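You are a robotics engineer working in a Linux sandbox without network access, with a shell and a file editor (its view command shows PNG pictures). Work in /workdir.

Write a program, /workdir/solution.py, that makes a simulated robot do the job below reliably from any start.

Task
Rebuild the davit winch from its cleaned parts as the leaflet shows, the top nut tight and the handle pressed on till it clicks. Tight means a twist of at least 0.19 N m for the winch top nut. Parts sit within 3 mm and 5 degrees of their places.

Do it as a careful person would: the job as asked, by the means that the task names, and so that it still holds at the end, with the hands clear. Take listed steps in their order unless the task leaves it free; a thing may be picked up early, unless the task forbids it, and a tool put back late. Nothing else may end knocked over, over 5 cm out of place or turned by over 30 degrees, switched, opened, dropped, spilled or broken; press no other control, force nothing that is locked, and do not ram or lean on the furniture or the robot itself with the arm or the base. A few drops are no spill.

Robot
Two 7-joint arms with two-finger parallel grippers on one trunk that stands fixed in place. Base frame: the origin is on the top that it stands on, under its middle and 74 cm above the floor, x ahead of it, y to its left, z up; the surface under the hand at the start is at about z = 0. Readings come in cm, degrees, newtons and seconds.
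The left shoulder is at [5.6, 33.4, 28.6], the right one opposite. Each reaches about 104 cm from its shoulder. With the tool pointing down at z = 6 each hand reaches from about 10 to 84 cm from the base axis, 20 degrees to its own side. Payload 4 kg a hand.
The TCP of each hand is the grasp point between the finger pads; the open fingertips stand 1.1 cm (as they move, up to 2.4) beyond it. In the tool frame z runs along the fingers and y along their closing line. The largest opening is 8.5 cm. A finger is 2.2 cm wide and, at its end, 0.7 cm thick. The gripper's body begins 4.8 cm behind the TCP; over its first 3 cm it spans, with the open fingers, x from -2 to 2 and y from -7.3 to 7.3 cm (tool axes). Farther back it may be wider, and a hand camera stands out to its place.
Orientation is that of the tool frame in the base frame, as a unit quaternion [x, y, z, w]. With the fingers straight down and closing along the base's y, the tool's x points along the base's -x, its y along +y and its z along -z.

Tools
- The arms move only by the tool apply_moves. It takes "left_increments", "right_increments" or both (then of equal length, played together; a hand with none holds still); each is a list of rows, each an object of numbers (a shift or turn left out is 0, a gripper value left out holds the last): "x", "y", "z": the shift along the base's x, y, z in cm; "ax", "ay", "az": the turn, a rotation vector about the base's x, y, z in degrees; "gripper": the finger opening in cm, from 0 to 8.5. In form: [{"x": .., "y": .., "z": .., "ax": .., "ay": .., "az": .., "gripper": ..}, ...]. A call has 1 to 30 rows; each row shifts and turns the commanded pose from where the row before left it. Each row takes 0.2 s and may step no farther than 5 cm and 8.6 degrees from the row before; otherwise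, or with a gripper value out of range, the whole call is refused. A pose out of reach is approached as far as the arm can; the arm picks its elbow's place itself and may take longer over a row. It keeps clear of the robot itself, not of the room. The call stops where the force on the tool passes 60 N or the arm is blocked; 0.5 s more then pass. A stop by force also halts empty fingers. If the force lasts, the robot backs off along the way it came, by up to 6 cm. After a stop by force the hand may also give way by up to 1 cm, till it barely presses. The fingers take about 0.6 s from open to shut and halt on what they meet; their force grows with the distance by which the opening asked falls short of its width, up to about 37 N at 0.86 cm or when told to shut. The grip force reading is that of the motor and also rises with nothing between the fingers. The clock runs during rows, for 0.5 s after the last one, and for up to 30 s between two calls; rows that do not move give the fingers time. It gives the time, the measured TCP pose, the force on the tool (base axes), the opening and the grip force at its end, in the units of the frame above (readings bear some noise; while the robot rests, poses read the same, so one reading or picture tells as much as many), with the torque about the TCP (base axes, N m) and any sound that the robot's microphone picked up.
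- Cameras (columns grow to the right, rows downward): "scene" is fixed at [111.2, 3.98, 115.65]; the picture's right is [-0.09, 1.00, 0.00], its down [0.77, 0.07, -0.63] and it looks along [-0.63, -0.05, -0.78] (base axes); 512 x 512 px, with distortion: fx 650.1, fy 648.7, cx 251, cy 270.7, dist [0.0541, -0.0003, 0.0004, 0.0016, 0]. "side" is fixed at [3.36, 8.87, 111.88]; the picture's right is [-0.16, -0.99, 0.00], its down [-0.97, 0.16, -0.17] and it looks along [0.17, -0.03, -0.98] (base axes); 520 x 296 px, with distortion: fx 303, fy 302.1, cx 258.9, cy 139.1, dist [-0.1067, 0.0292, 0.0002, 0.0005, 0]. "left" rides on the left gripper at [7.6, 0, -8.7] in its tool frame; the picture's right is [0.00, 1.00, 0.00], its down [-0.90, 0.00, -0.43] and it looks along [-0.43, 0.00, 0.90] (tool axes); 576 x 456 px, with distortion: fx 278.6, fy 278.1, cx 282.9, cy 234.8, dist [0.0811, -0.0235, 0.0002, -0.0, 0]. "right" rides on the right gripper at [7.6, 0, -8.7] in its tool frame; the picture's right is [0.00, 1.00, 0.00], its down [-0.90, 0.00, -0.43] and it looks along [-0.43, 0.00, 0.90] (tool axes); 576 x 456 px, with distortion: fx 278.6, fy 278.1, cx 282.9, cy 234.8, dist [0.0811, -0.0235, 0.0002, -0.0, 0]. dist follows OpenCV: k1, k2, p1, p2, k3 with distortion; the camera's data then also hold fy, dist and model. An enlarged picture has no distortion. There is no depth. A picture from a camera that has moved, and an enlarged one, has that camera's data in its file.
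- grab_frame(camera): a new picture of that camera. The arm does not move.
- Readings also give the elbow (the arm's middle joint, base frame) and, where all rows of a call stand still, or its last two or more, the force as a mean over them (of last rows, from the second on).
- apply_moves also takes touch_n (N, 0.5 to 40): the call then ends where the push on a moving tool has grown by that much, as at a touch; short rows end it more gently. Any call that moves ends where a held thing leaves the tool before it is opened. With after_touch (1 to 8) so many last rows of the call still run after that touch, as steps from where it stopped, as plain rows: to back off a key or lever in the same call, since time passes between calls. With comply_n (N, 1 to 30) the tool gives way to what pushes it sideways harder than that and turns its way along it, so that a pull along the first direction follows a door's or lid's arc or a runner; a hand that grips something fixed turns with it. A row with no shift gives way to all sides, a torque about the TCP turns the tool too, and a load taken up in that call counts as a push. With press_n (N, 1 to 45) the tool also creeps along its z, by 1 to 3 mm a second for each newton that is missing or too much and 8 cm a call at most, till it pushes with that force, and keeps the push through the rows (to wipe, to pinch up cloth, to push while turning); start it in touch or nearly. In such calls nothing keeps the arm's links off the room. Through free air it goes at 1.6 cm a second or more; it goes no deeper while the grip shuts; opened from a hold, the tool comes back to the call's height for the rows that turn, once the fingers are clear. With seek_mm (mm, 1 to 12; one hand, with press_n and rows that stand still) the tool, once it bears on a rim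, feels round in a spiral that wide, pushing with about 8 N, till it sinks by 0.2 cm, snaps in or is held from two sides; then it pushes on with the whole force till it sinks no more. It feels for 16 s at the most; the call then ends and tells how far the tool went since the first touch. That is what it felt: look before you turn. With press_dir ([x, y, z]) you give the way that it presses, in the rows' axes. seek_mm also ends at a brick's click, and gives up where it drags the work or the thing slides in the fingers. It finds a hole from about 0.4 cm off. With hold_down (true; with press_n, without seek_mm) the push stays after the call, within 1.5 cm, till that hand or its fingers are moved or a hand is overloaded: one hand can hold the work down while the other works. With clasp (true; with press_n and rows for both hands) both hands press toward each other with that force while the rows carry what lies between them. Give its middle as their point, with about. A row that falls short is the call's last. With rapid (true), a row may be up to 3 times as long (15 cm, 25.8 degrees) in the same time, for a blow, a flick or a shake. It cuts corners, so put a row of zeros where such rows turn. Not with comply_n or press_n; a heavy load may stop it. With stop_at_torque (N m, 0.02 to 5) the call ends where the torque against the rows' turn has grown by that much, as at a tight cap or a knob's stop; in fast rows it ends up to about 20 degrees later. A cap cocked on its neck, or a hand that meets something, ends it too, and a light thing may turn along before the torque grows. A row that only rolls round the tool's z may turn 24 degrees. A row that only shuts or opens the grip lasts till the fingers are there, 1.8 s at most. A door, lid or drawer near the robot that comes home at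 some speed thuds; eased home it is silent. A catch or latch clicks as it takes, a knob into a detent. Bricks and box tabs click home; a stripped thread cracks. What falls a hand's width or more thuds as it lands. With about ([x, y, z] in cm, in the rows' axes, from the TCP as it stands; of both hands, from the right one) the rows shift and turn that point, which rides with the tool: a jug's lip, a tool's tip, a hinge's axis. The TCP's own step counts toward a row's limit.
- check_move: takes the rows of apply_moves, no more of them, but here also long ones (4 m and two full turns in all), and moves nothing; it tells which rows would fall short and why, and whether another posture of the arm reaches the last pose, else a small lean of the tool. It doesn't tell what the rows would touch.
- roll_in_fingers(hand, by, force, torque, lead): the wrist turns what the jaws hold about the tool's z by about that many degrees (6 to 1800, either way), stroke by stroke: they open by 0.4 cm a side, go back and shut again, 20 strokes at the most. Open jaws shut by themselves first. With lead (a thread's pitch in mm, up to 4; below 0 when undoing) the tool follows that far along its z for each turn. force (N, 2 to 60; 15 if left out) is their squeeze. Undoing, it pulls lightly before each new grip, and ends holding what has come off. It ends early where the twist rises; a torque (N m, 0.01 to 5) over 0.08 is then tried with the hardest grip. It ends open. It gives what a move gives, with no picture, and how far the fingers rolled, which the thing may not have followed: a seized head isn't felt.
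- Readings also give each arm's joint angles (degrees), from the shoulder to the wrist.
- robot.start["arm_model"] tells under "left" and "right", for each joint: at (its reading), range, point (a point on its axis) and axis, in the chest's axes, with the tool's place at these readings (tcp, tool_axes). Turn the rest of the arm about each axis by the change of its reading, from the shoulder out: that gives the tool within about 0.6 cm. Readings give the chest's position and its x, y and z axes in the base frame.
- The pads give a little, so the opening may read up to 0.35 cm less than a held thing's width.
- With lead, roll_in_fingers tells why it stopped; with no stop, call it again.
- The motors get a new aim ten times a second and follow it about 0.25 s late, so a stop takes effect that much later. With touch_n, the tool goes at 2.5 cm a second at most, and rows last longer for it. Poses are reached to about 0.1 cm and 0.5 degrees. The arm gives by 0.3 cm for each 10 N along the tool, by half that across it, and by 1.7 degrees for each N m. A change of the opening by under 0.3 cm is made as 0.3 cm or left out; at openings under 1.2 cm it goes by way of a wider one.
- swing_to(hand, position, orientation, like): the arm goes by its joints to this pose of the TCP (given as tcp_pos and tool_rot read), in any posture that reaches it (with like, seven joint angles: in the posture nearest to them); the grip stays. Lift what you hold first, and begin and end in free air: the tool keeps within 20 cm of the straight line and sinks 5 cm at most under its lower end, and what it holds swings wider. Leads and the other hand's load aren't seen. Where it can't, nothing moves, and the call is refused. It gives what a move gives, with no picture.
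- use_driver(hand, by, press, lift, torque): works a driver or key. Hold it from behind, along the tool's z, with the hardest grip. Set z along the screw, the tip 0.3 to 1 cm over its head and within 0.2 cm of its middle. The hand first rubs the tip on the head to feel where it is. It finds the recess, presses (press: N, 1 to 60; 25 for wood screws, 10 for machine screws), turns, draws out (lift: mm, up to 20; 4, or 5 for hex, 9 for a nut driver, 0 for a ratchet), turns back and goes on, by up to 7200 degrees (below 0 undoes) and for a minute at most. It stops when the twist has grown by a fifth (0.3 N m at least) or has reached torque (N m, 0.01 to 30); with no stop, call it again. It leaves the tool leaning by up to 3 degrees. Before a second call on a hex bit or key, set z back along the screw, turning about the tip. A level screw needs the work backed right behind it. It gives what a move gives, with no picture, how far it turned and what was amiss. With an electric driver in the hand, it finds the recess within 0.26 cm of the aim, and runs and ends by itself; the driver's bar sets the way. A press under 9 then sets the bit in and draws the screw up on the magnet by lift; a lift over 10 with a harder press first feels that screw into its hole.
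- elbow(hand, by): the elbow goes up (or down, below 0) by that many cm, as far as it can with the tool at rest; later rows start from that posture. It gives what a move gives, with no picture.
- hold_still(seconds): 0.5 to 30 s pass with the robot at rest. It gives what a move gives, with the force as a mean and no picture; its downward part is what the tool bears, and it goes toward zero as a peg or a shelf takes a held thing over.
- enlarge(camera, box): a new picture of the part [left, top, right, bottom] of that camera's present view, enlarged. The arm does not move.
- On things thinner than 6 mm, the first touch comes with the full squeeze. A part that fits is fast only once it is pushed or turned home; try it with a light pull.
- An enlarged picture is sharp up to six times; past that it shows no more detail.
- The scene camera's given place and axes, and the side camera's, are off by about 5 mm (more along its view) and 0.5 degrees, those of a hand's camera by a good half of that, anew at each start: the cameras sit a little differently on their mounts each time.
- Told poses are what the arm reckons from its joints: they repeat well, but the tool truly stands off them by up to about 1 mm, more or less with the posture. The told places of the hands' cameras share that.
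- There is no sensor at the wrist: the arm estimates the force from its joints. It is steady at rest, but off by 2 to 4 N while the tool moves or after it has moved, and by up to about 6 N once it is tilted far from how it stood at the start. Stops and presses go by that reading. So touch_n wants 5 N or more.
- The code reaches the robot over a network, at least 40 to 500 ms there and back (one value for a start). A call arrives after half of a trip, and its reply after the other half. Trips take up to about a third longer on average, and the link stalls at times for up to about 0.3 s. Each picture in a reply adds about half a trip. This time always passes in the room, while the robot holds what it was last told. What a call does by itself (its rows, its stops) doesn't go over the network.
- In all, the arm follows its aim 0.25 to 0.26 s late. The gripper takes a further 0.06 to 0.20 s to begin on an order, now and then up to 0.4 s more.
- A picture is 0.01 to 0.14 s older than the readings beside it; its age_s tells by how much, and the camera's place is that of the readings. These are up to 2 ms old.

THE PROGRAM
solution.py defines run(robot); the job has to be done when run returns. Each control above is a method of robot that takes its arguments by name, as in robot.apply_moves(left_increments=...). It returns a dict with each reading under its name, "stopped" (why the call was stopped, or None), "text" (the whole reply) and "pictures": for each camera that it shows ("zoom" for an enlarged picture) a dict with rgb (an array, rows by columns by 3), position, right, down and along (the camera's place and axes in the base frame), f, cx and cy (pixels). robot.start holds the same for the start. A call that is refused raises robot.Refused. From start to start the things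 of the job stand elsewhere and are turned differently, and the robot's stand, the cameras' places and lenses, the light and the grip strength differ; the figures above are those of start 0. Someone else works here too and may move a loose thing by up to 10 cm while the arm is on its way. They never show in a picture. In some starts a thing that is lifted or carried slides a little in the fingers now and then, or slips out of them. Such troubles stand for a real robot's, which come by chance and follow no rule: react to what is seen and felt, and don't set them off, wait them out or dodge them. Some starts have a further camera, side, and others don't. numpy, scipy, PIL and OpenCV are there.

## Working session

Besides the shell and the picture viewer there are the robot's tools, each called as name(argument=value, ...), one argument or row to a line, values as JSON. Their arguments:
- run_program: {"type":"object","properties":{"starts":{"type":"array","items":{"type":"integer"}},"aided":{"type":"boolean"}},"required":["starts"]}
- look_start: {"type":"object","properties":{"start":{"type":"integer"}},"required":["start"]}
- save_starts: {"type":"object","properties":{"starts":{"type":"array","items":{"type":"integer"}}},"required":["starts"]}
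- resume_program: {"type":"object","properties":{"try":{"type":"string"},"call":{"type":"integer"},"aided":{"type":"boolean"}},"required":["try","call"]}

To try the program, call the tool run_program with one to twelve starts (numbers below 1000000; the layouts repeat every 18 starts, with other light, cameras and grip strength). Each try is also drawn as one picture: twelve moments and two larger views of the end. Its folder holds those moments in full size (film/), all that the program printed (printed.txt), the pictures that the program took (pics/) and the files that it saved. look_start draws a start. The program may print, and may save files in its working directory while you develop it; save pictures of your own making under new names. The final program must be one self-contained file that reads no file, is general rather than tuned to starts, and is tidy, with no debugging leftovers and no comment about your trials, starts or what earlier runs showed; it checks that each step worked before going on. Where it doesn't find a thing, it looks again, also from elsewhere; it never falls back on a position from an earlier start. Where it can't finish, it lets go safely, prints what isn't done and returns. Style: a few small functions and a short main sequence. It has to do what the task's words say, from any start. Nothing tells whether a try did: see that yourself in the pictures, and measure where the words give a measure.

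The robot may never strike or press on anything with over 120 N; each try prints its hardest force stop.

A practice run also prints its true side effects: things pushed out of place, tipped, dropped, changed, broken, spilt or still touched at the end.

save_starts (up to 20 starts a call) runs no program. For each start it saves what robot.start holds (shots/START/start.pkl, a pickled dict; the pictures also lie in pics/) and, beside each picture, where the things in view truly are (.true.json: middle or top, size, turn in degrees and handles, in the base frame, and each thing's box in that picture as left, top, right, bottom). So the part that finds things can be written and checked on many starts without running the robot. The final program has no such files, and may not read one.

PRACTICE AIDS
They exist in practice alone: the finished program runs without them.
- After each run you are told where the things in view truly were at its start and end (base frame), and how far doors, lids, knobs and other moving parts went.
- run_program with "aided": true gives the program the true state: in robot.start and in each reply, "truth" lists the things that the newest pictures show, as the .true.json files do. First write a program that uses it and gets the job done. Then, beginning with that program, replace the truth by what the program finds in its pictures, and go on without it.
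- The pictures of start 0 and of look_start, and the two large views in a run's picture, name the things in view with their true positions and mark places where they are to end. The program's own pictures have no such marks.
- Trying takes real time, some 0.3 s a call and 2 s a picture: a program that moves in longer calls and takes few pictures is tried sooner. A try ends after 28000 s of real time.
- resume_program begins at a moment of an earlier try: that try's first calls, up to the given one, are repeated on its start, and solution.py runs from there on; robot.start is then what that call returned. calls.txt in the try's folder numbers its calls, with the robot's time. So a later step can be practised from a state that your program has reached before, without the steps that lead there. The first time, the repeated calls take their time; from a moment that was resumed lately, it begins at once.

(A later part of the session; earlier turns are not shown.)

run_program(
  starts=[63,66],
)

```text
start 63: the program ran to its end; ended at 68 s after 36 calls; force stops 0; side effects: none; picture: runs/029_start63/film.png
truly, at the start (base frame, cm): large winch gear middle [15.9, 18.7, 0.7], turned -124.0 degrees; small winch gear middle [25.3, 39.4, 1.9], turned 89.0 degrees; small winch gear middle [16.3, 31.8, 0.7], turned -92.0 degrees; small winch gear middle [29.9, 36.8, 1.9], turned -166.0 degrees; gear carrier middle [44.1, 22.9, 2.2], turned -78.0 degrees; winch pawl middle [33.7, 21.2, 1.9], turned -20.0 degrees; winch pawl middle [24.1, 43.7, 1.9], turned -36.0 degrees; winch pawl middle [17.0, 25.1, 0.7], turned 69.0 degrees; roller bearing middle [45.6, 33.4, 2.5], turned -90.0 degrees; bearing spacer middle [35.1, 43.0, 2.0], turned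 14.0 degrees; roller bearing middle [47.6, 43.8, 2.5], turned 57.0 degrees; winch drum middle [43.1, -12.6, 6.4], turned -90.0 degrees; winch top plate middle [45.6, -25.6, 2.3], turned -90.0 degrees; winch top nut middle [37.6, -25.6, 1.8], turned 159.0 degrees; winch handle middle [25.6, -16.1, 4.9], turned -90.0 degrees; winch pedestal middle [35.6, 6.4, 9.1], turned -90.0 degrees
truly, at the end (base frame, cm): large winch gear middle [15.9, 18.7, 0.7], turned -124.0 degrees; small winch gear middle [25.3, 39.4, 1.9], turned 89.0 degrees; small winch gear middle [16.3, 31.8, 0.7], turned -92.0 degrees; small winch gear middle [29.9, 36.8, 1.9], turned -166.0 degrees; gear carrier middle [44.1, 22.9, 2.2], turned -78.0 degrees; winch pawl middle [33.7, 21.2, 1.9], turned -20.0 degrees; winch pawl middle [24.1, 43.7, 1.9], turned -36.0 degrees; winch pawl middle [17.0, 25.1, 0.7], turned 69.0 degrees; roller bearing middle [45.6, 33.4, 2.5], turned -90.0 degrees; bearing spacer middle [35.1, 43.0, 2.0], turned 14.0 degrees; roller bearing middle [47.6, 43.8, 2.5], turned 57.0 degrees; winch drum middle [43.1, -12.6, 6.4], turned -90.0 degrees; winch top plate middle [45.6, -25.6, 2.3], turned -90.0 degrees; winch top nut middle [37.6, -25.6, 1.8], turned 159.0 degrees; winch handle middle [25.6, -16.1, 4.9], turned -90.0 degrees; winch leaflet middle [63.3, 8.7, 13.3], turned -89.0 degrees
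['leaflet 36 [53.89  8.57  0.08 -0.44 29.15  0.49] [(0.55, 9), (0.54, 9), (0.39, 25), (0.36, 26), (0.36, -17), (0.35, -16), (0.34, 18), (0.33, 17)]\n']

start 66: the program ran to its end; ended at 71 s after 36 calls; force stops 0; side effects: none; picture: runs/029_start66/film.png
truly, at the start (base frame, cm): large winch gear middle [16.1, 2.3, 0.7], turned -32.0 degrees; small winch gear middle [28.6, 37.6, 1.9], turned -171.0 degrees; small winch gear middle [21.3, 34.2, 1.9], turned 177.0 degrees; small winch gear middle [20.1, 29.5, 1.9], turned 0.0 degrees; gear carrier middle [44.1, 17.9, 2.2], turned -78.0 degrees; winch pawl middle [33.7, 16.2, 1.9], turned -20.0 degrees; winch pawl middle [20.0, 24.9, 1.9], turned 90.0 degrees; winch pawl middle [37.1, 10.7, 1.7], turned -82.0 degrees; roller bearing middle [45.7, 30.0, 2.5], turned -114.0 degrees; bearing spacer middle [44.7, 39.2, 2.2], turned -15.0 degrees; roller bearing middle [55.4, 36.8, 1.3], turned -44.0 degrees; winch drum middle [43.1, -17.6, 6.4], turned -90.0 degrees; winch top plate middle [45.6, -30.6, 2.3], turned -90.0 degrees; winch top nut middle [39.1, -40.7, 0.6], turned 76.0 degrees; winch handle middle [25.6, -21.1, 4.9], turned -90.0 degrees; winch pedestal middle [35.6, 1.4, 9.1], turned -90.0 degrees
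truly, at the end (base frame, cm): large winch gear middle [16.1, 2.3, 0.7], turned -32.0 degrees; small winch gear middle [28.6, 37.6, 1.9], turned -171.0 degrees; small winch gear middle [21.3, 34.2, 1.9], turned 177.0 degrees; small winch gear middle [20.1, 29.5, 1.9], turned 0.0 degrees; gear carrier middle [44.1, 17.9, 2.2], turned -78.0 degrees; winch pawl middle [33.7, 16.2, 1.9], turned -20.0 degrees; winch pawl middle [20.0, 24.9, 1.9], turned 90.0 degrees; winch pawl middle [37.1, 10.7, 1.7], turned -82.0 degrees; roller bearing middle [45.7, 30.0, 2.5], turned -114.0 degrees; bearing spacer middle [44.7, 39.2, 2.2], turned -15.0 degrees; roller bearing middle [55.4, 36.8, 1.3], turned -44.0 degrees; winch drum middle [43.1, -17.6, 6.4], turned -90.0 degrees; winch top plate middle [45.6, -30.6, 2.3], turned -90.0 degrees; winch top nut middle [39.1, -40.7, 0.6], turned 76.0 degrees; winch handle middle [25.6, -21.1, 4.9], turned -90.0 degrees; watermaker pressure knob middle [59.8, -71.0, 39.0], turned to 0.0 degrees (shut 0.0, open 180.0)
truly, parts that move: watermaker pressure knob turns from 0 (shut) to 180 (open) degrees: 0 at the start, 0 to 0 on the way, 0 at the end
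['leaflet 36 [54.26 -4.63  0.14 -0.08 29.35 -0.98] [(0.61, -5), (0.44, -5), (0.43, -22), (0.38, -14), (0.34, -4), (0.33, 12), (0.32, 20), (0.32, 13)]\n']
```

```bash
cd /workdir && python3 tmp/v4.py 028_start80 522-557 | grep  "^[0-9]* \(app\|swi\|che\)" | cut -c1-190; grep "stopped in" runs/028_start80/log.txt | grep -v "as much as was asked" | cut -c1-260;  grep -v "^    play" runs/028_start80/log.txt | sed -n '/call 556/,/RESULT/p' | grep -v "reject.* 0\.[012]. \[\|nothing"| cut -c1-150; echo; grep -v "^    play" runs/028_start65/log.txt | sed -n '/call 404/,/call 489/p' | grep "\[3[0-9]\.[0-9]* *[23][0-9]\." | cut -c1-200
```

```text
522 swing left [-17.  26.  28.] yaw -152 tilt 52 wrist [-38.  14.  47.] elbow [-25.  41.  56.] j [-163.   48.   72.   94.  -16.  116. -141.] -> [-17.  26.  28.] like [-160.   69.   68.  129.
523 check left  
524 apply left [-3. 32.  9.] yaw -152 tilt 52 wrist [-24.  20.  28.] elbow [-30.  44.  48.] j [-162.   61.   62.  131.  -32.   77. -130.] 
525 apply left [-3. 32.  9.] yaw -152 tilt 52 wrist [-24.  20.  28.] elbow [-30.  44.  48.] j [-162.   61.   62.  131.  -32.   77. -130.] 
527 apply left [-3. 31.  5.] yaw -152 tilt 52 wrist [-24.  20.  24.] elbow [-32.  43.  44.] j [-164.   67.   57.  130.  -38.   74. -127.] 
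528 apply left [-3. 32.  5.] yaw -152 tilt 52 wrist [-24.  20.  24.] elbow [-32.  43.  45.] j [-164.   67.   58.  130.  -38.   74. -127.] 
529 apply left [-3. 32.  5.] yaw -152 tilt 52 wrist [-25.  20.  24.] elbow [-32.  43.  44.] j [-164.   67.   57.  130.  -37.   74. -128.] 
530 apply left [-3. 32.  5.] yaw -152 tilt 52 wrist [-24.  20.  24.] elbow [-32.  43.  45.] j [-164.   67.   58.  130.  -38.   74. -127.] 
531 apply left [-3. 32.  3.] yaw -152 tilt 52 wrist [-24.  20.  22.] elbow [-33.  42.  42.] j [-165.   70.   55.  130.  -41.   72. -126.] 
532 apply left [-3. 32.  3.] yaw -152 tilt 52 wrist [-24.  20.  22.] elbow [-33.  42.  42.] j [-165.   70.   55.  129.  -41.   73. -126.] 
533 apply left [-3. 32.  5.] yaw -152 tilt 52 wrist [-24.  20.  24.] elbow [-32.  43.  45.] j [-164.   67.   57.  130.  -38.   73. -128.] 
534 apply left [-15.  26.  22.] yaw -152 tilt 52 wrist [-37.  15.  41.] elbow [-26.  41.  54.] j [-164.   52.   69.  101.  -20.  107. -140.] 
535 check left  
536 apply left [-3. 32.  6.] yaw -152 tilt 52 wrist [-24.  20.  25.] elbow [-31.  43.  46.] j [-164.   65.   58.  130.  -36.   74. -128.] 
537 apply left [-3. 32.  3.] yaw -152 tilt 52 wrist [-24.  20.  22.] elbow [-33.  42.  42.] j [-165.   70.   55.  130.  -41.   72. -126.] 
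538 apply left [-3. 32.  3.] yaw -152 tilt 52 wrist [-24.  20.  22.] elbow [-33.  42.  42.] j [-165.   70.   55.  129.  -41.   72. -126.] 
539 apply left [-3. 32.  5.] yaw -152 tilt 52 wrist [-24.  20.  25.] elbow [-32.  43.  45.] j [-164.   67.   58.  130.  -37.   74. -127.] 
540 apply left [-15.  26.  22.] yaw -152 tilt 52 wrist [-36.  15.  41.] elbow [-26.  42.  54.] j [-163.   52.   70.  102.  -20.  107. -140.] 
541 check left  
542 apply left [-2. 33.  9.] yaw 146 tilt 52 wrist [-22.  47.  28.] elbow [-10.  66.  49.] j [-115.   60.   58.  133.  -24.   65. -126.] 
543 apply left [-2. 33.  9.] yaw 146 tilt 52 wrist [-22.  47.  28.] elbow [-10.  66.  49.] j [-115.   59.   58.  133.  -24.   65. -126.] 
545 check left  
546 apply left [-5. 31. 12.] yaw -152 tilt 52 wrist [-27.  19.  31.] elbow [-28.  44.  50.] j [-161.   58.   65.  126.  -27.   84. -132.] 
547 apply left [-3. 32.  9.] yaw -152 tilt 52 wrist [-24.  20.  28.] elbow [-30.  44.  48.] j [-162.   62.   62.  131.  -32.   77. -129.] 
548 apply left [-3. 32.  9.] yaw -152 tilt 52 wrist [-24.  20.  28.] elbow [-30.  44.  48.] j [-162.   62.   62.  131.  -32.   77. -129.] 
550 apply left [-3. 32.  5.] yaw -154 tilt 52 wrist [-25.  21.  24.] elbow [-31.  44.  45.] j [-163.   66.   57.  130.  -37.   73. -128.] 
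551 apply left [-3. 32.  5.] yaw -154 tilt 52 wrist [-25.  21.  24.] elbow [-31.  44.  45.] j [-162.   66.   57.  130.  -37.   73. -128.] 
552 apply left [-3. 32.  5.] yaw -154 tilt 52 wrist [-25.  21.  24.] elbow [-31.  44.  45.] j [-163.   67.   57.  130.  -37.   73. -128.] 
553 apply left [-3. 32.  5.] yaw -154 tilt 52 wrist [-25.  21.  24.] elbow [-31.  44.  45.] j [-163.   66.   57.  130.  -37.   73. -128.] 
554 apply left [-3. 32.  5.] yaw -154 tilt 52 wrist [-25.  21.  24.] elbow [-31.  44.  45.] j [-163.   67.   57.  130.  -37.   73. -128.] 
555 apply left [-3. 32.  3.] yaw -154 tilt 52 wrist [-25.  21.  22.] elbow [-32.  44.  43.] j [-164.   70.   54.  129.  -40.   72. -127.] 
556 apply left [-3. 32.  3.] yaw -154 tilt 52 wrist [-25.  21.  22.] elbow [-32.  43.  43.] j [-164.   70.   55.  130.  -40.   71. -126.] 
557 apply left [-3. 32.  3.] yaw -154 tilt 52 wrist [-25.  21.  22.] elbow [-32.  43.  43.] j [-164.   70.   55.  130.  -40.   71. -126.] 
    play left 24 {} 426.30 [36.32  2.59 21.11] [-1.4  0.1 -1.5] 0.32 stopped in row 24 (left hand): the held thing left the tool; the commanded pose is now the measured one thud
TROUBLE the pawl is not in the fingers call 556
TROUBLE no pawl is within reach call 597
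  found 613 pawl 0.42 [ 18.02 -34.98   0.92] lean 102 yaw -24 None | pawlL:0.22 pawlL:0.23 spacerL:0.27 large g:0.04 spacer:0.04 top nut:0.06 bearing:
  found 644 spacer 0.55 [19.96 38.04  3.01] lean 78 yaw -93 None | pawlL:0.32 spacerL:0.15 pawlL:0.12 large g:0.05 spacer:0.05 top nut:0.06 bearing:0.
  found 650 pawl 0.69 [-0.89 39.01  0.7 ] lean 0 yaw 41 None | pawl:0.69 pawl:0.32 pawlL:0.30 large g:0.05 top nut:0.05 spacer:0.08 bearing:0.07 small
PLAN aside pawl left 7.92 [-0.89 39.01  0.7 ] tilt 42 w 2.44 yaw -60 -90 [27.57 32.12  4.3 ] call 650 t 1252.70
  found 655 pawl 0.76 [-1.01 39.07  0.7 ] lean 0 yaw 41 None | pawl:0.76 pawl:0.76 pawl:0.42 ev 5.67
  gripped 2.48 2.43
PLAN direct pawl right 4.08 [27.52 31.42  1.93] tilt 38 w 2.45 yaw -109 -60 [37.52 -2.06  7.87] call 669 t 1228.70
  found 676 pawl 0.87 [27.56 31.38  1.93] lean 0 yaw -20 None | pawl:0.87 pawl:0.87 pawl:0.47 ev 6.90
  gripped 2.45 2.45
  held 686 pawl 0.64 [ 0.07  0.03  0.09 -0.42  0.4  -0.11] None
  base [ 0.02  0.07 -0.03 -0.   -0.   -0.3 ] 0.47
  lowered [-0.06  0.    0.16  0.45 -0.06  0.28] [1.5 0.7 8.8]
  found 693 pawl 0.86 [37.16 -1.5   5.78] lean 0 yaw 30 None | pawl:0.86 pawl:0.86 pawl:0.47 ev 6.97
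RESULT 693 pawl [-0.05  0.06  0.   -0.01  0.02 -0.57] None

  reject 413 top nut 0.34 [34.79 29.56  2.94] lean 90 yaw 109 None | top nutL:0.34 large gL:0.29 large gL:0.29 large g:0.15 top nut:0.13 small g:0.12 bearing:0.19 pawl:0.27 spacer:0.26 ev 5.76
  reject 415 top nut 0.35 [34.67 29.9   2.94] lean 90 yaw 109 None | bearingL:0.66 top nutL:0.35 top nutL:0.35 large g:0.13 top nut:0.15 small g:0.14 bearing:0.20 pawl:0.26 spacer:0.22 ev 6.37
  reject 416 pawl 0.16 [35.8  37.47  0.74] lean 100 yaw -124 None | pawlL:0.16 pawlL:0.14 spacerL:0.16 large g:0.06 spacer:0.04 top nut:0.05 bearing:0.04 small g:0.06 pawl:0.08 ev -0.32
  reject 417 pawl 0.09 [32.5  35.25  0.94] lean 21 yaw 116 None | pawlL:0.13 pawlL:0.10 pawl:0.08 spacer:0.04 large g:0.08 top nut:0.06 bearing:0.04 small g:0.05 ev -0.51
  found 489 bearing 0.75 [34.62 30.15  2.95] lean 90 yaw 179 None | bearingL:0.75 bearingL:0.75 large gL:0.32 large g:0.13 spacer:0.24 top nut:0.13 small g:0.11 bearing:0.19 pawl:0.30 ev 7.56
PLAN aside bearing left 4.19 [34.62 30.15  2.95] tilt 10 w 3.52 yaw 111 30 [32.54 23.92  4.23] call 489 t 957.90
```

```bash
cd /workdir && wc -l src/*.py && cat dev/build.sh && cat tmp/ed.py
```

```text
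   90 src/10_poses.py
  180 src/20_shapes.py
   84 src/25_kinds.py
  211 src/30_views.py
  250 src/40_arms.py
   75 src/45_bench.py
  203 src/48_find.py
  202 src/50_plan.py
  222 src/60_handling.py
 1517 total
#!/bin/bash
cd /workdir
if [ $# -eq 0 ]; then cat src/*.py | grep -v '# DEV$' > solution.py; else cat src/*.py "$@" > solution.py; fi
python3 -m py_compile solution.py
def sub(path, old, new):
    path = '/workdir/src/' + [f for f in __import__('os').listdir('/workdir/src') if f.startswith(path)][0]
    s = open(path).read(); assert s.count(old) == 1, (path, old, s.count(old)); open(path, 'w').write(s.replace(old, new))
def redef(path, name, new):
    """Replace a top-level def (or a method, if name starts with spaces)."""
    import re
    path = '/workdir/src/' + [f for f in __import__('os').listdir('/workdir/src') if f.startswith(path)][0]
    s = open(path).read(); ind = name[:len(name) - len(name.lstrip())]
    m = re.search(r'^' + ind + r'def ' + name.strip() + r'\(.*\n(?:\n*' + ind + r'    .*\n)*', s, re.M); assert m, name
    open(path, 'w').write(s[:m.start()] + new.lstrip('\n') + s[m.end():])
```

```bash
cd /workdir && cat src/10_poses.py src/20_shapes.py src/25_kinds.py
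```

```text
"""Rebuild the davit winch in the order of its leaflet.

Every part is found and measured by fitting its edges to pictures of the hand
cameras, which are first calibrated on the pedestal. Lengths are in cm, angles in
degrees and poses are 4 x 4 matrices. A part's origin is the foot of its bore.
"""
from contextlib import suppress
from dataclasses import dataclass, replace
from functools import cached_property
from itertools import product
from operator import itemgetter

import cv2
import numpy as np
from numpy.linalg import inv, norm
from scipy.optimize import least_squares
from scipy.spatial import cKDTree
from scipy.spatial.transform import Rotation


class Trouble(Exception):
    """A step did not work out."""


class Lost(Trouble):
    """A part has left the fingers."""


# ---------------------------------------------------------------- poses

def shift(x=0.0, y=0.0, z=0.0):
    pose = np.eye(4)
    pose[:3, 3] = x, y, z
    return pose


def turn(x=0.0, y=0.0, z=0.0):
    """The turn by a rotation vector."""
    pose = np.eye(4)
    pose[:3, :3] = cv2.Rodrigues(np.radians([x, y, z]))[0]
    return pose


def apply(pose, points):
    return np.asarray(points, float) @ pose[:3, :3].T + pose[:3, 3]


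def length(vectors):
    return np.sqrt(np.einsum("...i,...i", vectors, vectors))


def difference(start, end):
    """The shift and the rotation vector that lead from one pose to another."""
    spin = Rotation.from_matrix(end[:3, :3] @ start[:3, :3].T).as_rotvec(degrees=True)
    return np.r_[end[:3, 3] - start[:3, 3], spin]


def nudge(pose, step):
    """The pose after a shift and a turn about its own origin, both in base axes."""
    moved = turn(*step[3:]) @ pose
    moved[:3, 3] = pose[:3, 3] + step[:3]
    return moved


def at_height(pose, z):
    return shift(z=z - pose[2, 3]) @ pose


def lean_of(pose):
    return np.degrees(np.arccos(np.clip(pose[2, 2], -1, 1)))


def yaw_of(pose):
    return np.degrees(np.arctan2(-pose[0, 1], pose[1, 1]))


def wrap(angle):
    return (angle + 180) % 360 - 180


def tightness(room, ample):
    """A cost that rises from 0 where the room is ample to 1 where there is none."""
    return np.maximum(0, 1 - room / ample) ** 2


def pointing(yaw, tilt):
    """The tool pointing down, its body tilted toward yaw with the camera uppermost."""
    return turn(z=yaw) @ turn(y=tilt + 180)


# ---------------------------------------------------------------- shapes

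def circle(radius, z, at=(0, 0), sides=48):
    angles = np.arange(sides) * 2 * np.pi / sides
    return np.c_[at[0] + radius * np.cos(angles), at[1] + radius * np.sin(angles), np.full(sides, z)]


def polar(radius, angle):
    return radius * np.array([np.cos(np.radians(angle)), np.sin(np.radians(angle))])


def rod(*profile, at=(0, 0), sides=48):
    """A turned body from (radius, z) pairs, as convex solids given by two outlines each."""
    loops = [circle(radius, z, at, sides) for radius, z in profile]
    return list(zip(loops, loops[1:]))


def slab(outline, low, high, pose=np.eye(4)):
    return [tuple(apply(pose, [(x, y, z) for x, y in outline]) for z in (low, high))]


def box(xs, ys, zs, pose=np.eye(4)):
    (x0, x1), (y0, y1) = sorted(xs), sorted(ys)
    return slab([(x0, y0), (x1, y0), (x1, y1), (x0, y1)], *zs, pose)


def beads(starts, ends, spacing):
    """Evenly spread points on segments, with their directions, segment numbers and true spacing."""
    lengths = norm(ends - starts, axis=1)
    marks = np.r_[0, np.cumsum(lengths)]
    count = max(10, int(marks[-1] / spacing))
    along = (np.arange(count) + 0.5) * marks[-1] / count
    index = np.searchsorted(marks, along) - 1
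    directions = (ends - starts)[index] / lengths[index, None]
    return starts[index] + directions * (along - marks[index])[:, None], directions, index, marks[-1] / count


class Shape:
    """Convex solids with bores, and the edges that they show to a camera.

    A bore is (x, y, radius). Marks are further closed outlines to look for, and faint ones
    those that show less well. Of a plain shape's outlines only these two sorts count.
    """

    def __init__(self, solids, bores=(), marks=(), faint=(), plain=False, spacing=0.14):
        self.solids, self.bores = solids, bores
        self.corners = np.vstack([loop for solid in solids for loop in solid])
        self.size = np.ptp(self.corners, axis=0)
        self.middle = self.corners.min(0) + self.size / 2
        loops = [(loop, 1.0) for loop in marks] + [(loop, 0.5) for loop in faint]
        planes, edges = [], []
        for low, high in solids:
            sides = np.cross(np.roll(low, -1, 0) - low, high - low)
            normals = np.vstack([sides / norm(sides, axis=1)[:, None], (0, 0, -1), (0, 0, 1)])
            planes.append(np.c_[normals, -(normals * np.vstack([low, low[0], high[0]])).sum(1)])
            points, directions, index, gap = beads(low, high, 2 * spacing)
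            edges.append((points, directions, normals[index], normals[(index - 1) % len(low)], 0.5 * gap))
            for loop, weight in ((high, 1.0), (low, 0.5)):
                if not plain and not any(loop is known for known, _ in loops):
                    loops.append((loop, weight))
        for loop, weight in loops:
            points, directions, _, gap = beads(loop, np.roll(loop, -1, 0), spacing)
            edges.append((points, directions, directions, -directions, weight * gap))
        self.planes = np.vstack(planes)
        self.firsts = np.cumsum([0] + [len(group) for group in planes[:-1]])
        self.points, self.directions, *self.faces = (np.vstack([e[i] for e in edges]) for i in range(4))
        self.weights = np.concatenate([np.full(len(e[0]), e[4]) for e in edges])
        self.sharp = (self.faces[0] * self.faces[1]).sum(1) < 0.8
        self.cloud = self.points[np.unique(np.round(self.points / 0.3), axis=0, return_index=True)[1]]

    def hides(self, points, eye):
        """Which points the shape hides from the eye, all in its own frame.

        A ray crosses a plane where its length from the point is a certain multiple of its length from the eye.
        """
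        planes, near = self.planes + (0, 0, 0, 0.012), np.c_[points, np.ones(len(points))].astype(np.float32)
        heights = planes @ (*eye, 1) + 1e-9
        enter, leave = (pick.reduceat(near @ np.where(sign * heights > 0, -planes.T / heights, [[0], [0], [0], [other]]).astype(np.float32),
                                      self.firsts, axis=1).clip(0) for pick, sign, other in ((np.maximum, -1, 0), (np.minimum, 1, 1e6)))
        rows, columns = np.nonzero(enter < leave)
        ends = [(points[rows, :2] + ratio[rows, columns, None] * eye[:2]) / (1 + ratio[rows, columns, None]) for ratio in (enter, leave)]
        hit = np.ones(len(rows), bool)
        for x, y, radius in self.bores:
            hit &= np.maximum(*(length(end - (x, y)) for end in ends)) > radius + 0.01
        return np.bincount(rows[hit], minlength=len(points)) > 0

    def encloses(self, points):
        """Whether any of the points lies well inside the shape."""
        return np.maximum.reduceat(points @ self.planes[:, :3].T + self.planes[:, 3], self.firsts, axis=1).min() < -0.3

    def edges(self, eye):
        """The edge points seen from the eye, with their directions and the lengths that they count for."""
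        rays = (eye - self.points) / length(eye - self.points)[:, None]
        facing = [(rays * face).sum(1) > 0 for face in self.faces]
        breadth = 1 - (rays * self.directions).sum(1) ** 2
        index = np.flatnonzero((self.sharp | (facing[0] != facing[1])) & (breadth > 0.05))
        index = index[~self.hides(self.points[index], eye)]
        return self.points[index], self.directions[index], (self.weights * breadth)[index]


def tube(radius, height, bore, mouth=None):
    mouth = mouth or bore
    rims = [circle(mouth, height)] + ([circle(bore, height + bore - mouth)] if mouth > bore + 0.07 else [])
    return Shape(rod((radius, 0), (radius, height)), [(0, 0, mouth)], rims, [circle(bore, 0)])


def gear(tips, roots, bore, count, height=1.4, foot=0.325):
    flanks = (roots, -foot), (tips, -0.145), (tips, 0.145), (roots, foot)
    teeth = [slab([polar(radius, (k + part) * 360 / count) for radius, part in flanks], 0, height)[0] for k in range(count)]
    low, high = map(np.vstack, zip(*teeth))
    return Shape(rod((roots, 0), (roots, height), sides=24) + teeth, [(0, 0, bore)],
                 [high, circle(bore, height)], [low, circle(bore, 0)], True, 0.1)


PIN_RING = 3.25
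PAWL_SEATS = [turn(z=48 + 120 * k) @ shift(3.39, 0, 0.4) @ turn(z=102.3) for k in range(3)]


def pedestal_shape():
    solids = box((-7.5, 7.5), (-7.5, 7.5), (0, 0.83))
    solids += rod((6.17, 0.83), (6.17, 1.37)) + rod((5.46, 1.37), (5.46, 1.97))
    solids += rod((1.2, 1.97), (1.2, 12.33), (1.06, 12.48)) + rod((0.9, 12.48), (0.9, 14.15), (0.78, 14.3))
    solids += rod((0.655, 14.3), (0.655, 15.65), (0.524, 15.8), sides=8)
    for k in range(3):
        solids += rod((0.4, 1.97), (0.4, 4.12), (0.27, 4.27), at=polar(PIN_RING, 120 * k), sides=24)
    bolts = [circle(0.255, 1.62, polar(5.865, 30 + 60 * k)) for k in range(6)]
    return Shape(solids, marks=bolts, spacing=0.25)


def carrier_shape():
    solids = rod((4.49, 0), (4.49, 0.4)) + rod((1.76, 0.4), (1.76, 1.85))
    for seat in PAWL_SEATS:
        solids += rod((0.25, 0.4), (0.25, 1.45), (0.12, 1.6), at=seat[:2, 3], sides=16)
        solids += [rib for side in (1, -1) for rib in box((0.74, 1.57), (0.58 * side, 0.76 * side), (0, 0.39), seat)]
    holes = [(*polar(PIN_RING, 120 * k), 0.44) for k in range(3)]
    rims = [circle(1.34, 1.85), circle(1.24, 1.75)] + [circle(r, 0.4, (x, y)) for x, y, r in holes] * 2
    return Shape(solids, [(0, 0, 1.34)] + holes, rims, spacing=0.2)


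def pawl_shape():
    outline = [(1.83, 0.285)] + [polar(0.585, angle) for angle in np.linspace(80, 280, 17)] + [(1.83, -0.285)]
    return Shape(slab(outline, 0, 1.4), [(0, 0, 0.283)], [circle(0.283, 1.4)] * 2, [circle(0.283, 0)], spacing=0.1)


def drum_shape():
    solids = rod((5.3, 0), (5.3, 3.2), (4.9, 4.3), (2.4, 5.6), (2.4, 9.3), (2.92, 9.7), (2.92, 10.3), (2.75, 10.46))
    marks = [circle(1.81, 10.46), circle(2.75, 10.46), circle(2.92, 10.3)]
    return Shape(solids, [(0, 0, 1.81)], marks, [circle(5.3, 0), circle(5.2, 3.6)], True, 0.25)


def handle_shape():
    bar = [np.array([(1, bevel - 0.9, z), (14, bevel - 0.71, z), (14, 0.71 - bevel, z), (1, 0.9 - bevel, z)])
           for z, bevel in ((0.45, 0), (1.25, 0), (1.37, 0.11))]
    hub, foot = rod((1.29, 0), (1.29, 1.68)), rod((1.15, 0), (1.15, 1.5), at=(15, 0))
    knob = rod((1.0, 1.5), (1.26, 2.7), (1.26, 6.5), (1.05, 7.3), (0.85, 7.4), at=(15, 0))
    marks = [hub[0][1], bar[2], *[circle(0.675, 1.7, sides=8)] * 2]
    faint = [hub[0][0], bar[0], bar[1], *foot[0], knob[-1][0]]
    return Shape(hub + list(zip(bar, bar[1:])) + foot + knob, [(0, 0, 0.66)], marks, faint, True, 0.2)


def finger_reach(opening):
    """How far the fingertips stand beyond the TCP."""
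    return np.sqrt(5.7 ** 2 - (opening / 2 - 0.6) ** 2) - 3.3


def finger_boxes(opening):
    half, tip = opening / 2, finger_reach(opening)
    links = [(1.1, 0, 0.7, 3.75, 0), (0.75, 0.7, 1.35, 4, 0.6), (1.45, 0, 3.2, 5.6, 3.75), (2, 0, 3.9, 7.5, 5.2)]
    return [((-x, x), (side * (half + inner), side * min(half + outer, 7.3)), (tip - back, tip - front))
            for x, inner, outer, back, front in links for side in (1, -1)]


# The hand with its camera, and the gap between them through which the camera sees the fingers.
HAND_BOXES = [((-2, 2), (-7.3, 7.3), (-9.8, -4.8)), ((-3.8, 3.8), (-4.6, 4.6), (-14, -9.8)),
              ((-4.6, 4.6), (-4.6, 4.6), (-30, -14)), ((-5.8, -3.2), (-1.7, 1.7), (-12, -8.2)),
              ((6.4, 10.3), (-2, 2), (-12.3, -8.2)), ((3.7, 7), (-1, 1), (-13, -10)),
              ((3.7, 8), (-4.6, 4.6), (-17, -13.8)), ((2, 6.4), (-1, 1), (-8.2, -6.8))]
HAND_CORNERS = np.array([corner for spans in HAND_BOXES for corner in product(*spans)])


# ---------------------------------------------------------------- parts

@dataclass(eq=False)
class Kind:
    """A sort of part, the same after a turn by its period (0 if round), which may also lie in other ways.

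    It is gripped across its width with the lowest point of the pads at the grip point,
    at one of the tilts, and at one of the yaws or at any. If only a piece of it is fit to be pinched, that is its core.
    """
    name: str
    shape: Shape
    period: float
    lying: tuple
    width: float = 0.0
    grip: tuple = (0, 0, 0.25)
    tilts: tuple = (0, 26, 38, 45, 52, 60)
    yaws: tuple = ()
    core: list = None

    @property
    def rests(self):
        return [(np.eye(4), self.period)] + [(rest, 360) for rest in self.lying]


def on_side(*rolls):
    return [turn(x=90) @ turn(z=roll) for roll in rolls]


PEDESTAL = Kind("pedestal", pedestal_shape(), 90, ())
DECK = Shape(PEDESTAL.shape.solids[:3], spacing=0.25)
LARGE_GEAR = Kind("large gear", gear(2.05, 1.835, 1.228, 25), 14.4, on_side(0, 7.2), 4.1)
SMALL_GEAR = Kind("small gear", gear(1.34, 1.13, 0.428, 16), 22.5, on_side(0, 11.25), 2.65)
CARRIER = Kind("carrier", carrier_shape(), 120, (), 3.52, (0, 0, 0.65), core=rod((1.76, 0.4), (1.76, 1.85)))
PAWL = Kind("pawl", pawl_shape(), 360, on_side(-9.4), 2.45, (0.64, 0, 0.25), yaws=(90, 270))
BEARING = Kind("bearing", tube(1.76, 2.6, 1.235, 1.29), 0, on_side(0), 3.52, (0, 0, 0.8))
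SPACER = Kind("spacer", tube(1.685, 1.6, 1.235, 1.336), 0, on_side(0), 3.37, (0, 0, 0.3))
DRUM = Kind("drum", drum_shape(), 0, (), 5.8, (0, 0, 8.8), (0,), core=rod((2.9, 8.2), (2.9, 10.3)))
PLATE = Kind("top plate", tube(2.6, 0.4, 0.94, 1.04), 0, (), 5.2, (0, 0, -0.1), (0,))
NUT = Kind("top nut", gear(1.755, 1.64, 0.93, 30, 1.2, 0.39), 12, on_side(0, 6), 3.46, (0, 0, 0.3), (0,))
HANDLE = Kind("handle", handle_shape(), 360, (turn(x=90), turn(x=-90)), 1.72, (6.5, 0, 0.35), (0,), (0,),
              box((6.5, 8.5), (-0.83, 0.83), (0.45, 1.37)))
SMALL_KINDS = LARGE_GEAR, SMALL_GEAR, PAWL, BEARING, SPACER, NUT
BIG_KINDS = DRUM, HANDLE, CARRIER, PLATE


@dataclass(eq=False)
class Step:
    """A part, its seat on the pedestal, the top of the pin or shaft that it goes over, and how far short it is let go."""
    kind: Kind
    seat: np.ndarray
    top: float = 15.8
    short: float = 0.0


# The order of the leaflet. The small gears are turned so that they mesh with the large one.
STEPS = [Step(LARGE_GEAR, shift(z=1.97)),
         *[Step(SMALL_GEAR, shift(*polar(PIN_RING, angle), 1.97) @ turn(z=11.25 + angle * 41 / 16), 4.27) for angle in (0, 120, 240)],
         Step(CARRIER, shift(z=3.4)),
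         *[Step(PAWL, shift(z=3.48) @ seat, 5.05) for seat in PAWL_SEATS],
         Step(BEARING, shift(z=5.26)), Step(SPACER, shift(z=7.86)), Step(BEARING, shift(z=9.46)),
         Step(DRUM, shift(z=1.97)), Step(PLATE, shift(z=12.48), short=0.5), Step(NUT, shift(z=12.88), short=1.3),
         Step(HANDLE, shift(z=14.4) @ turn(z=-90))]


LIKELY, SURE = 0.4, 0.5


@dataclass(eq=False)
class Part:
    """A part as it was last seen, and how well the picture bore it out."""
    kind: Kind
    pose: np.ndarray
    support: float = 0.0
    seated: bool = False

    @property
    def middle(self):
        return apply(self.pose, self.kind.shape.middle)

    @property
    def sure(self):
        return self.seated or self.support > SURE
```

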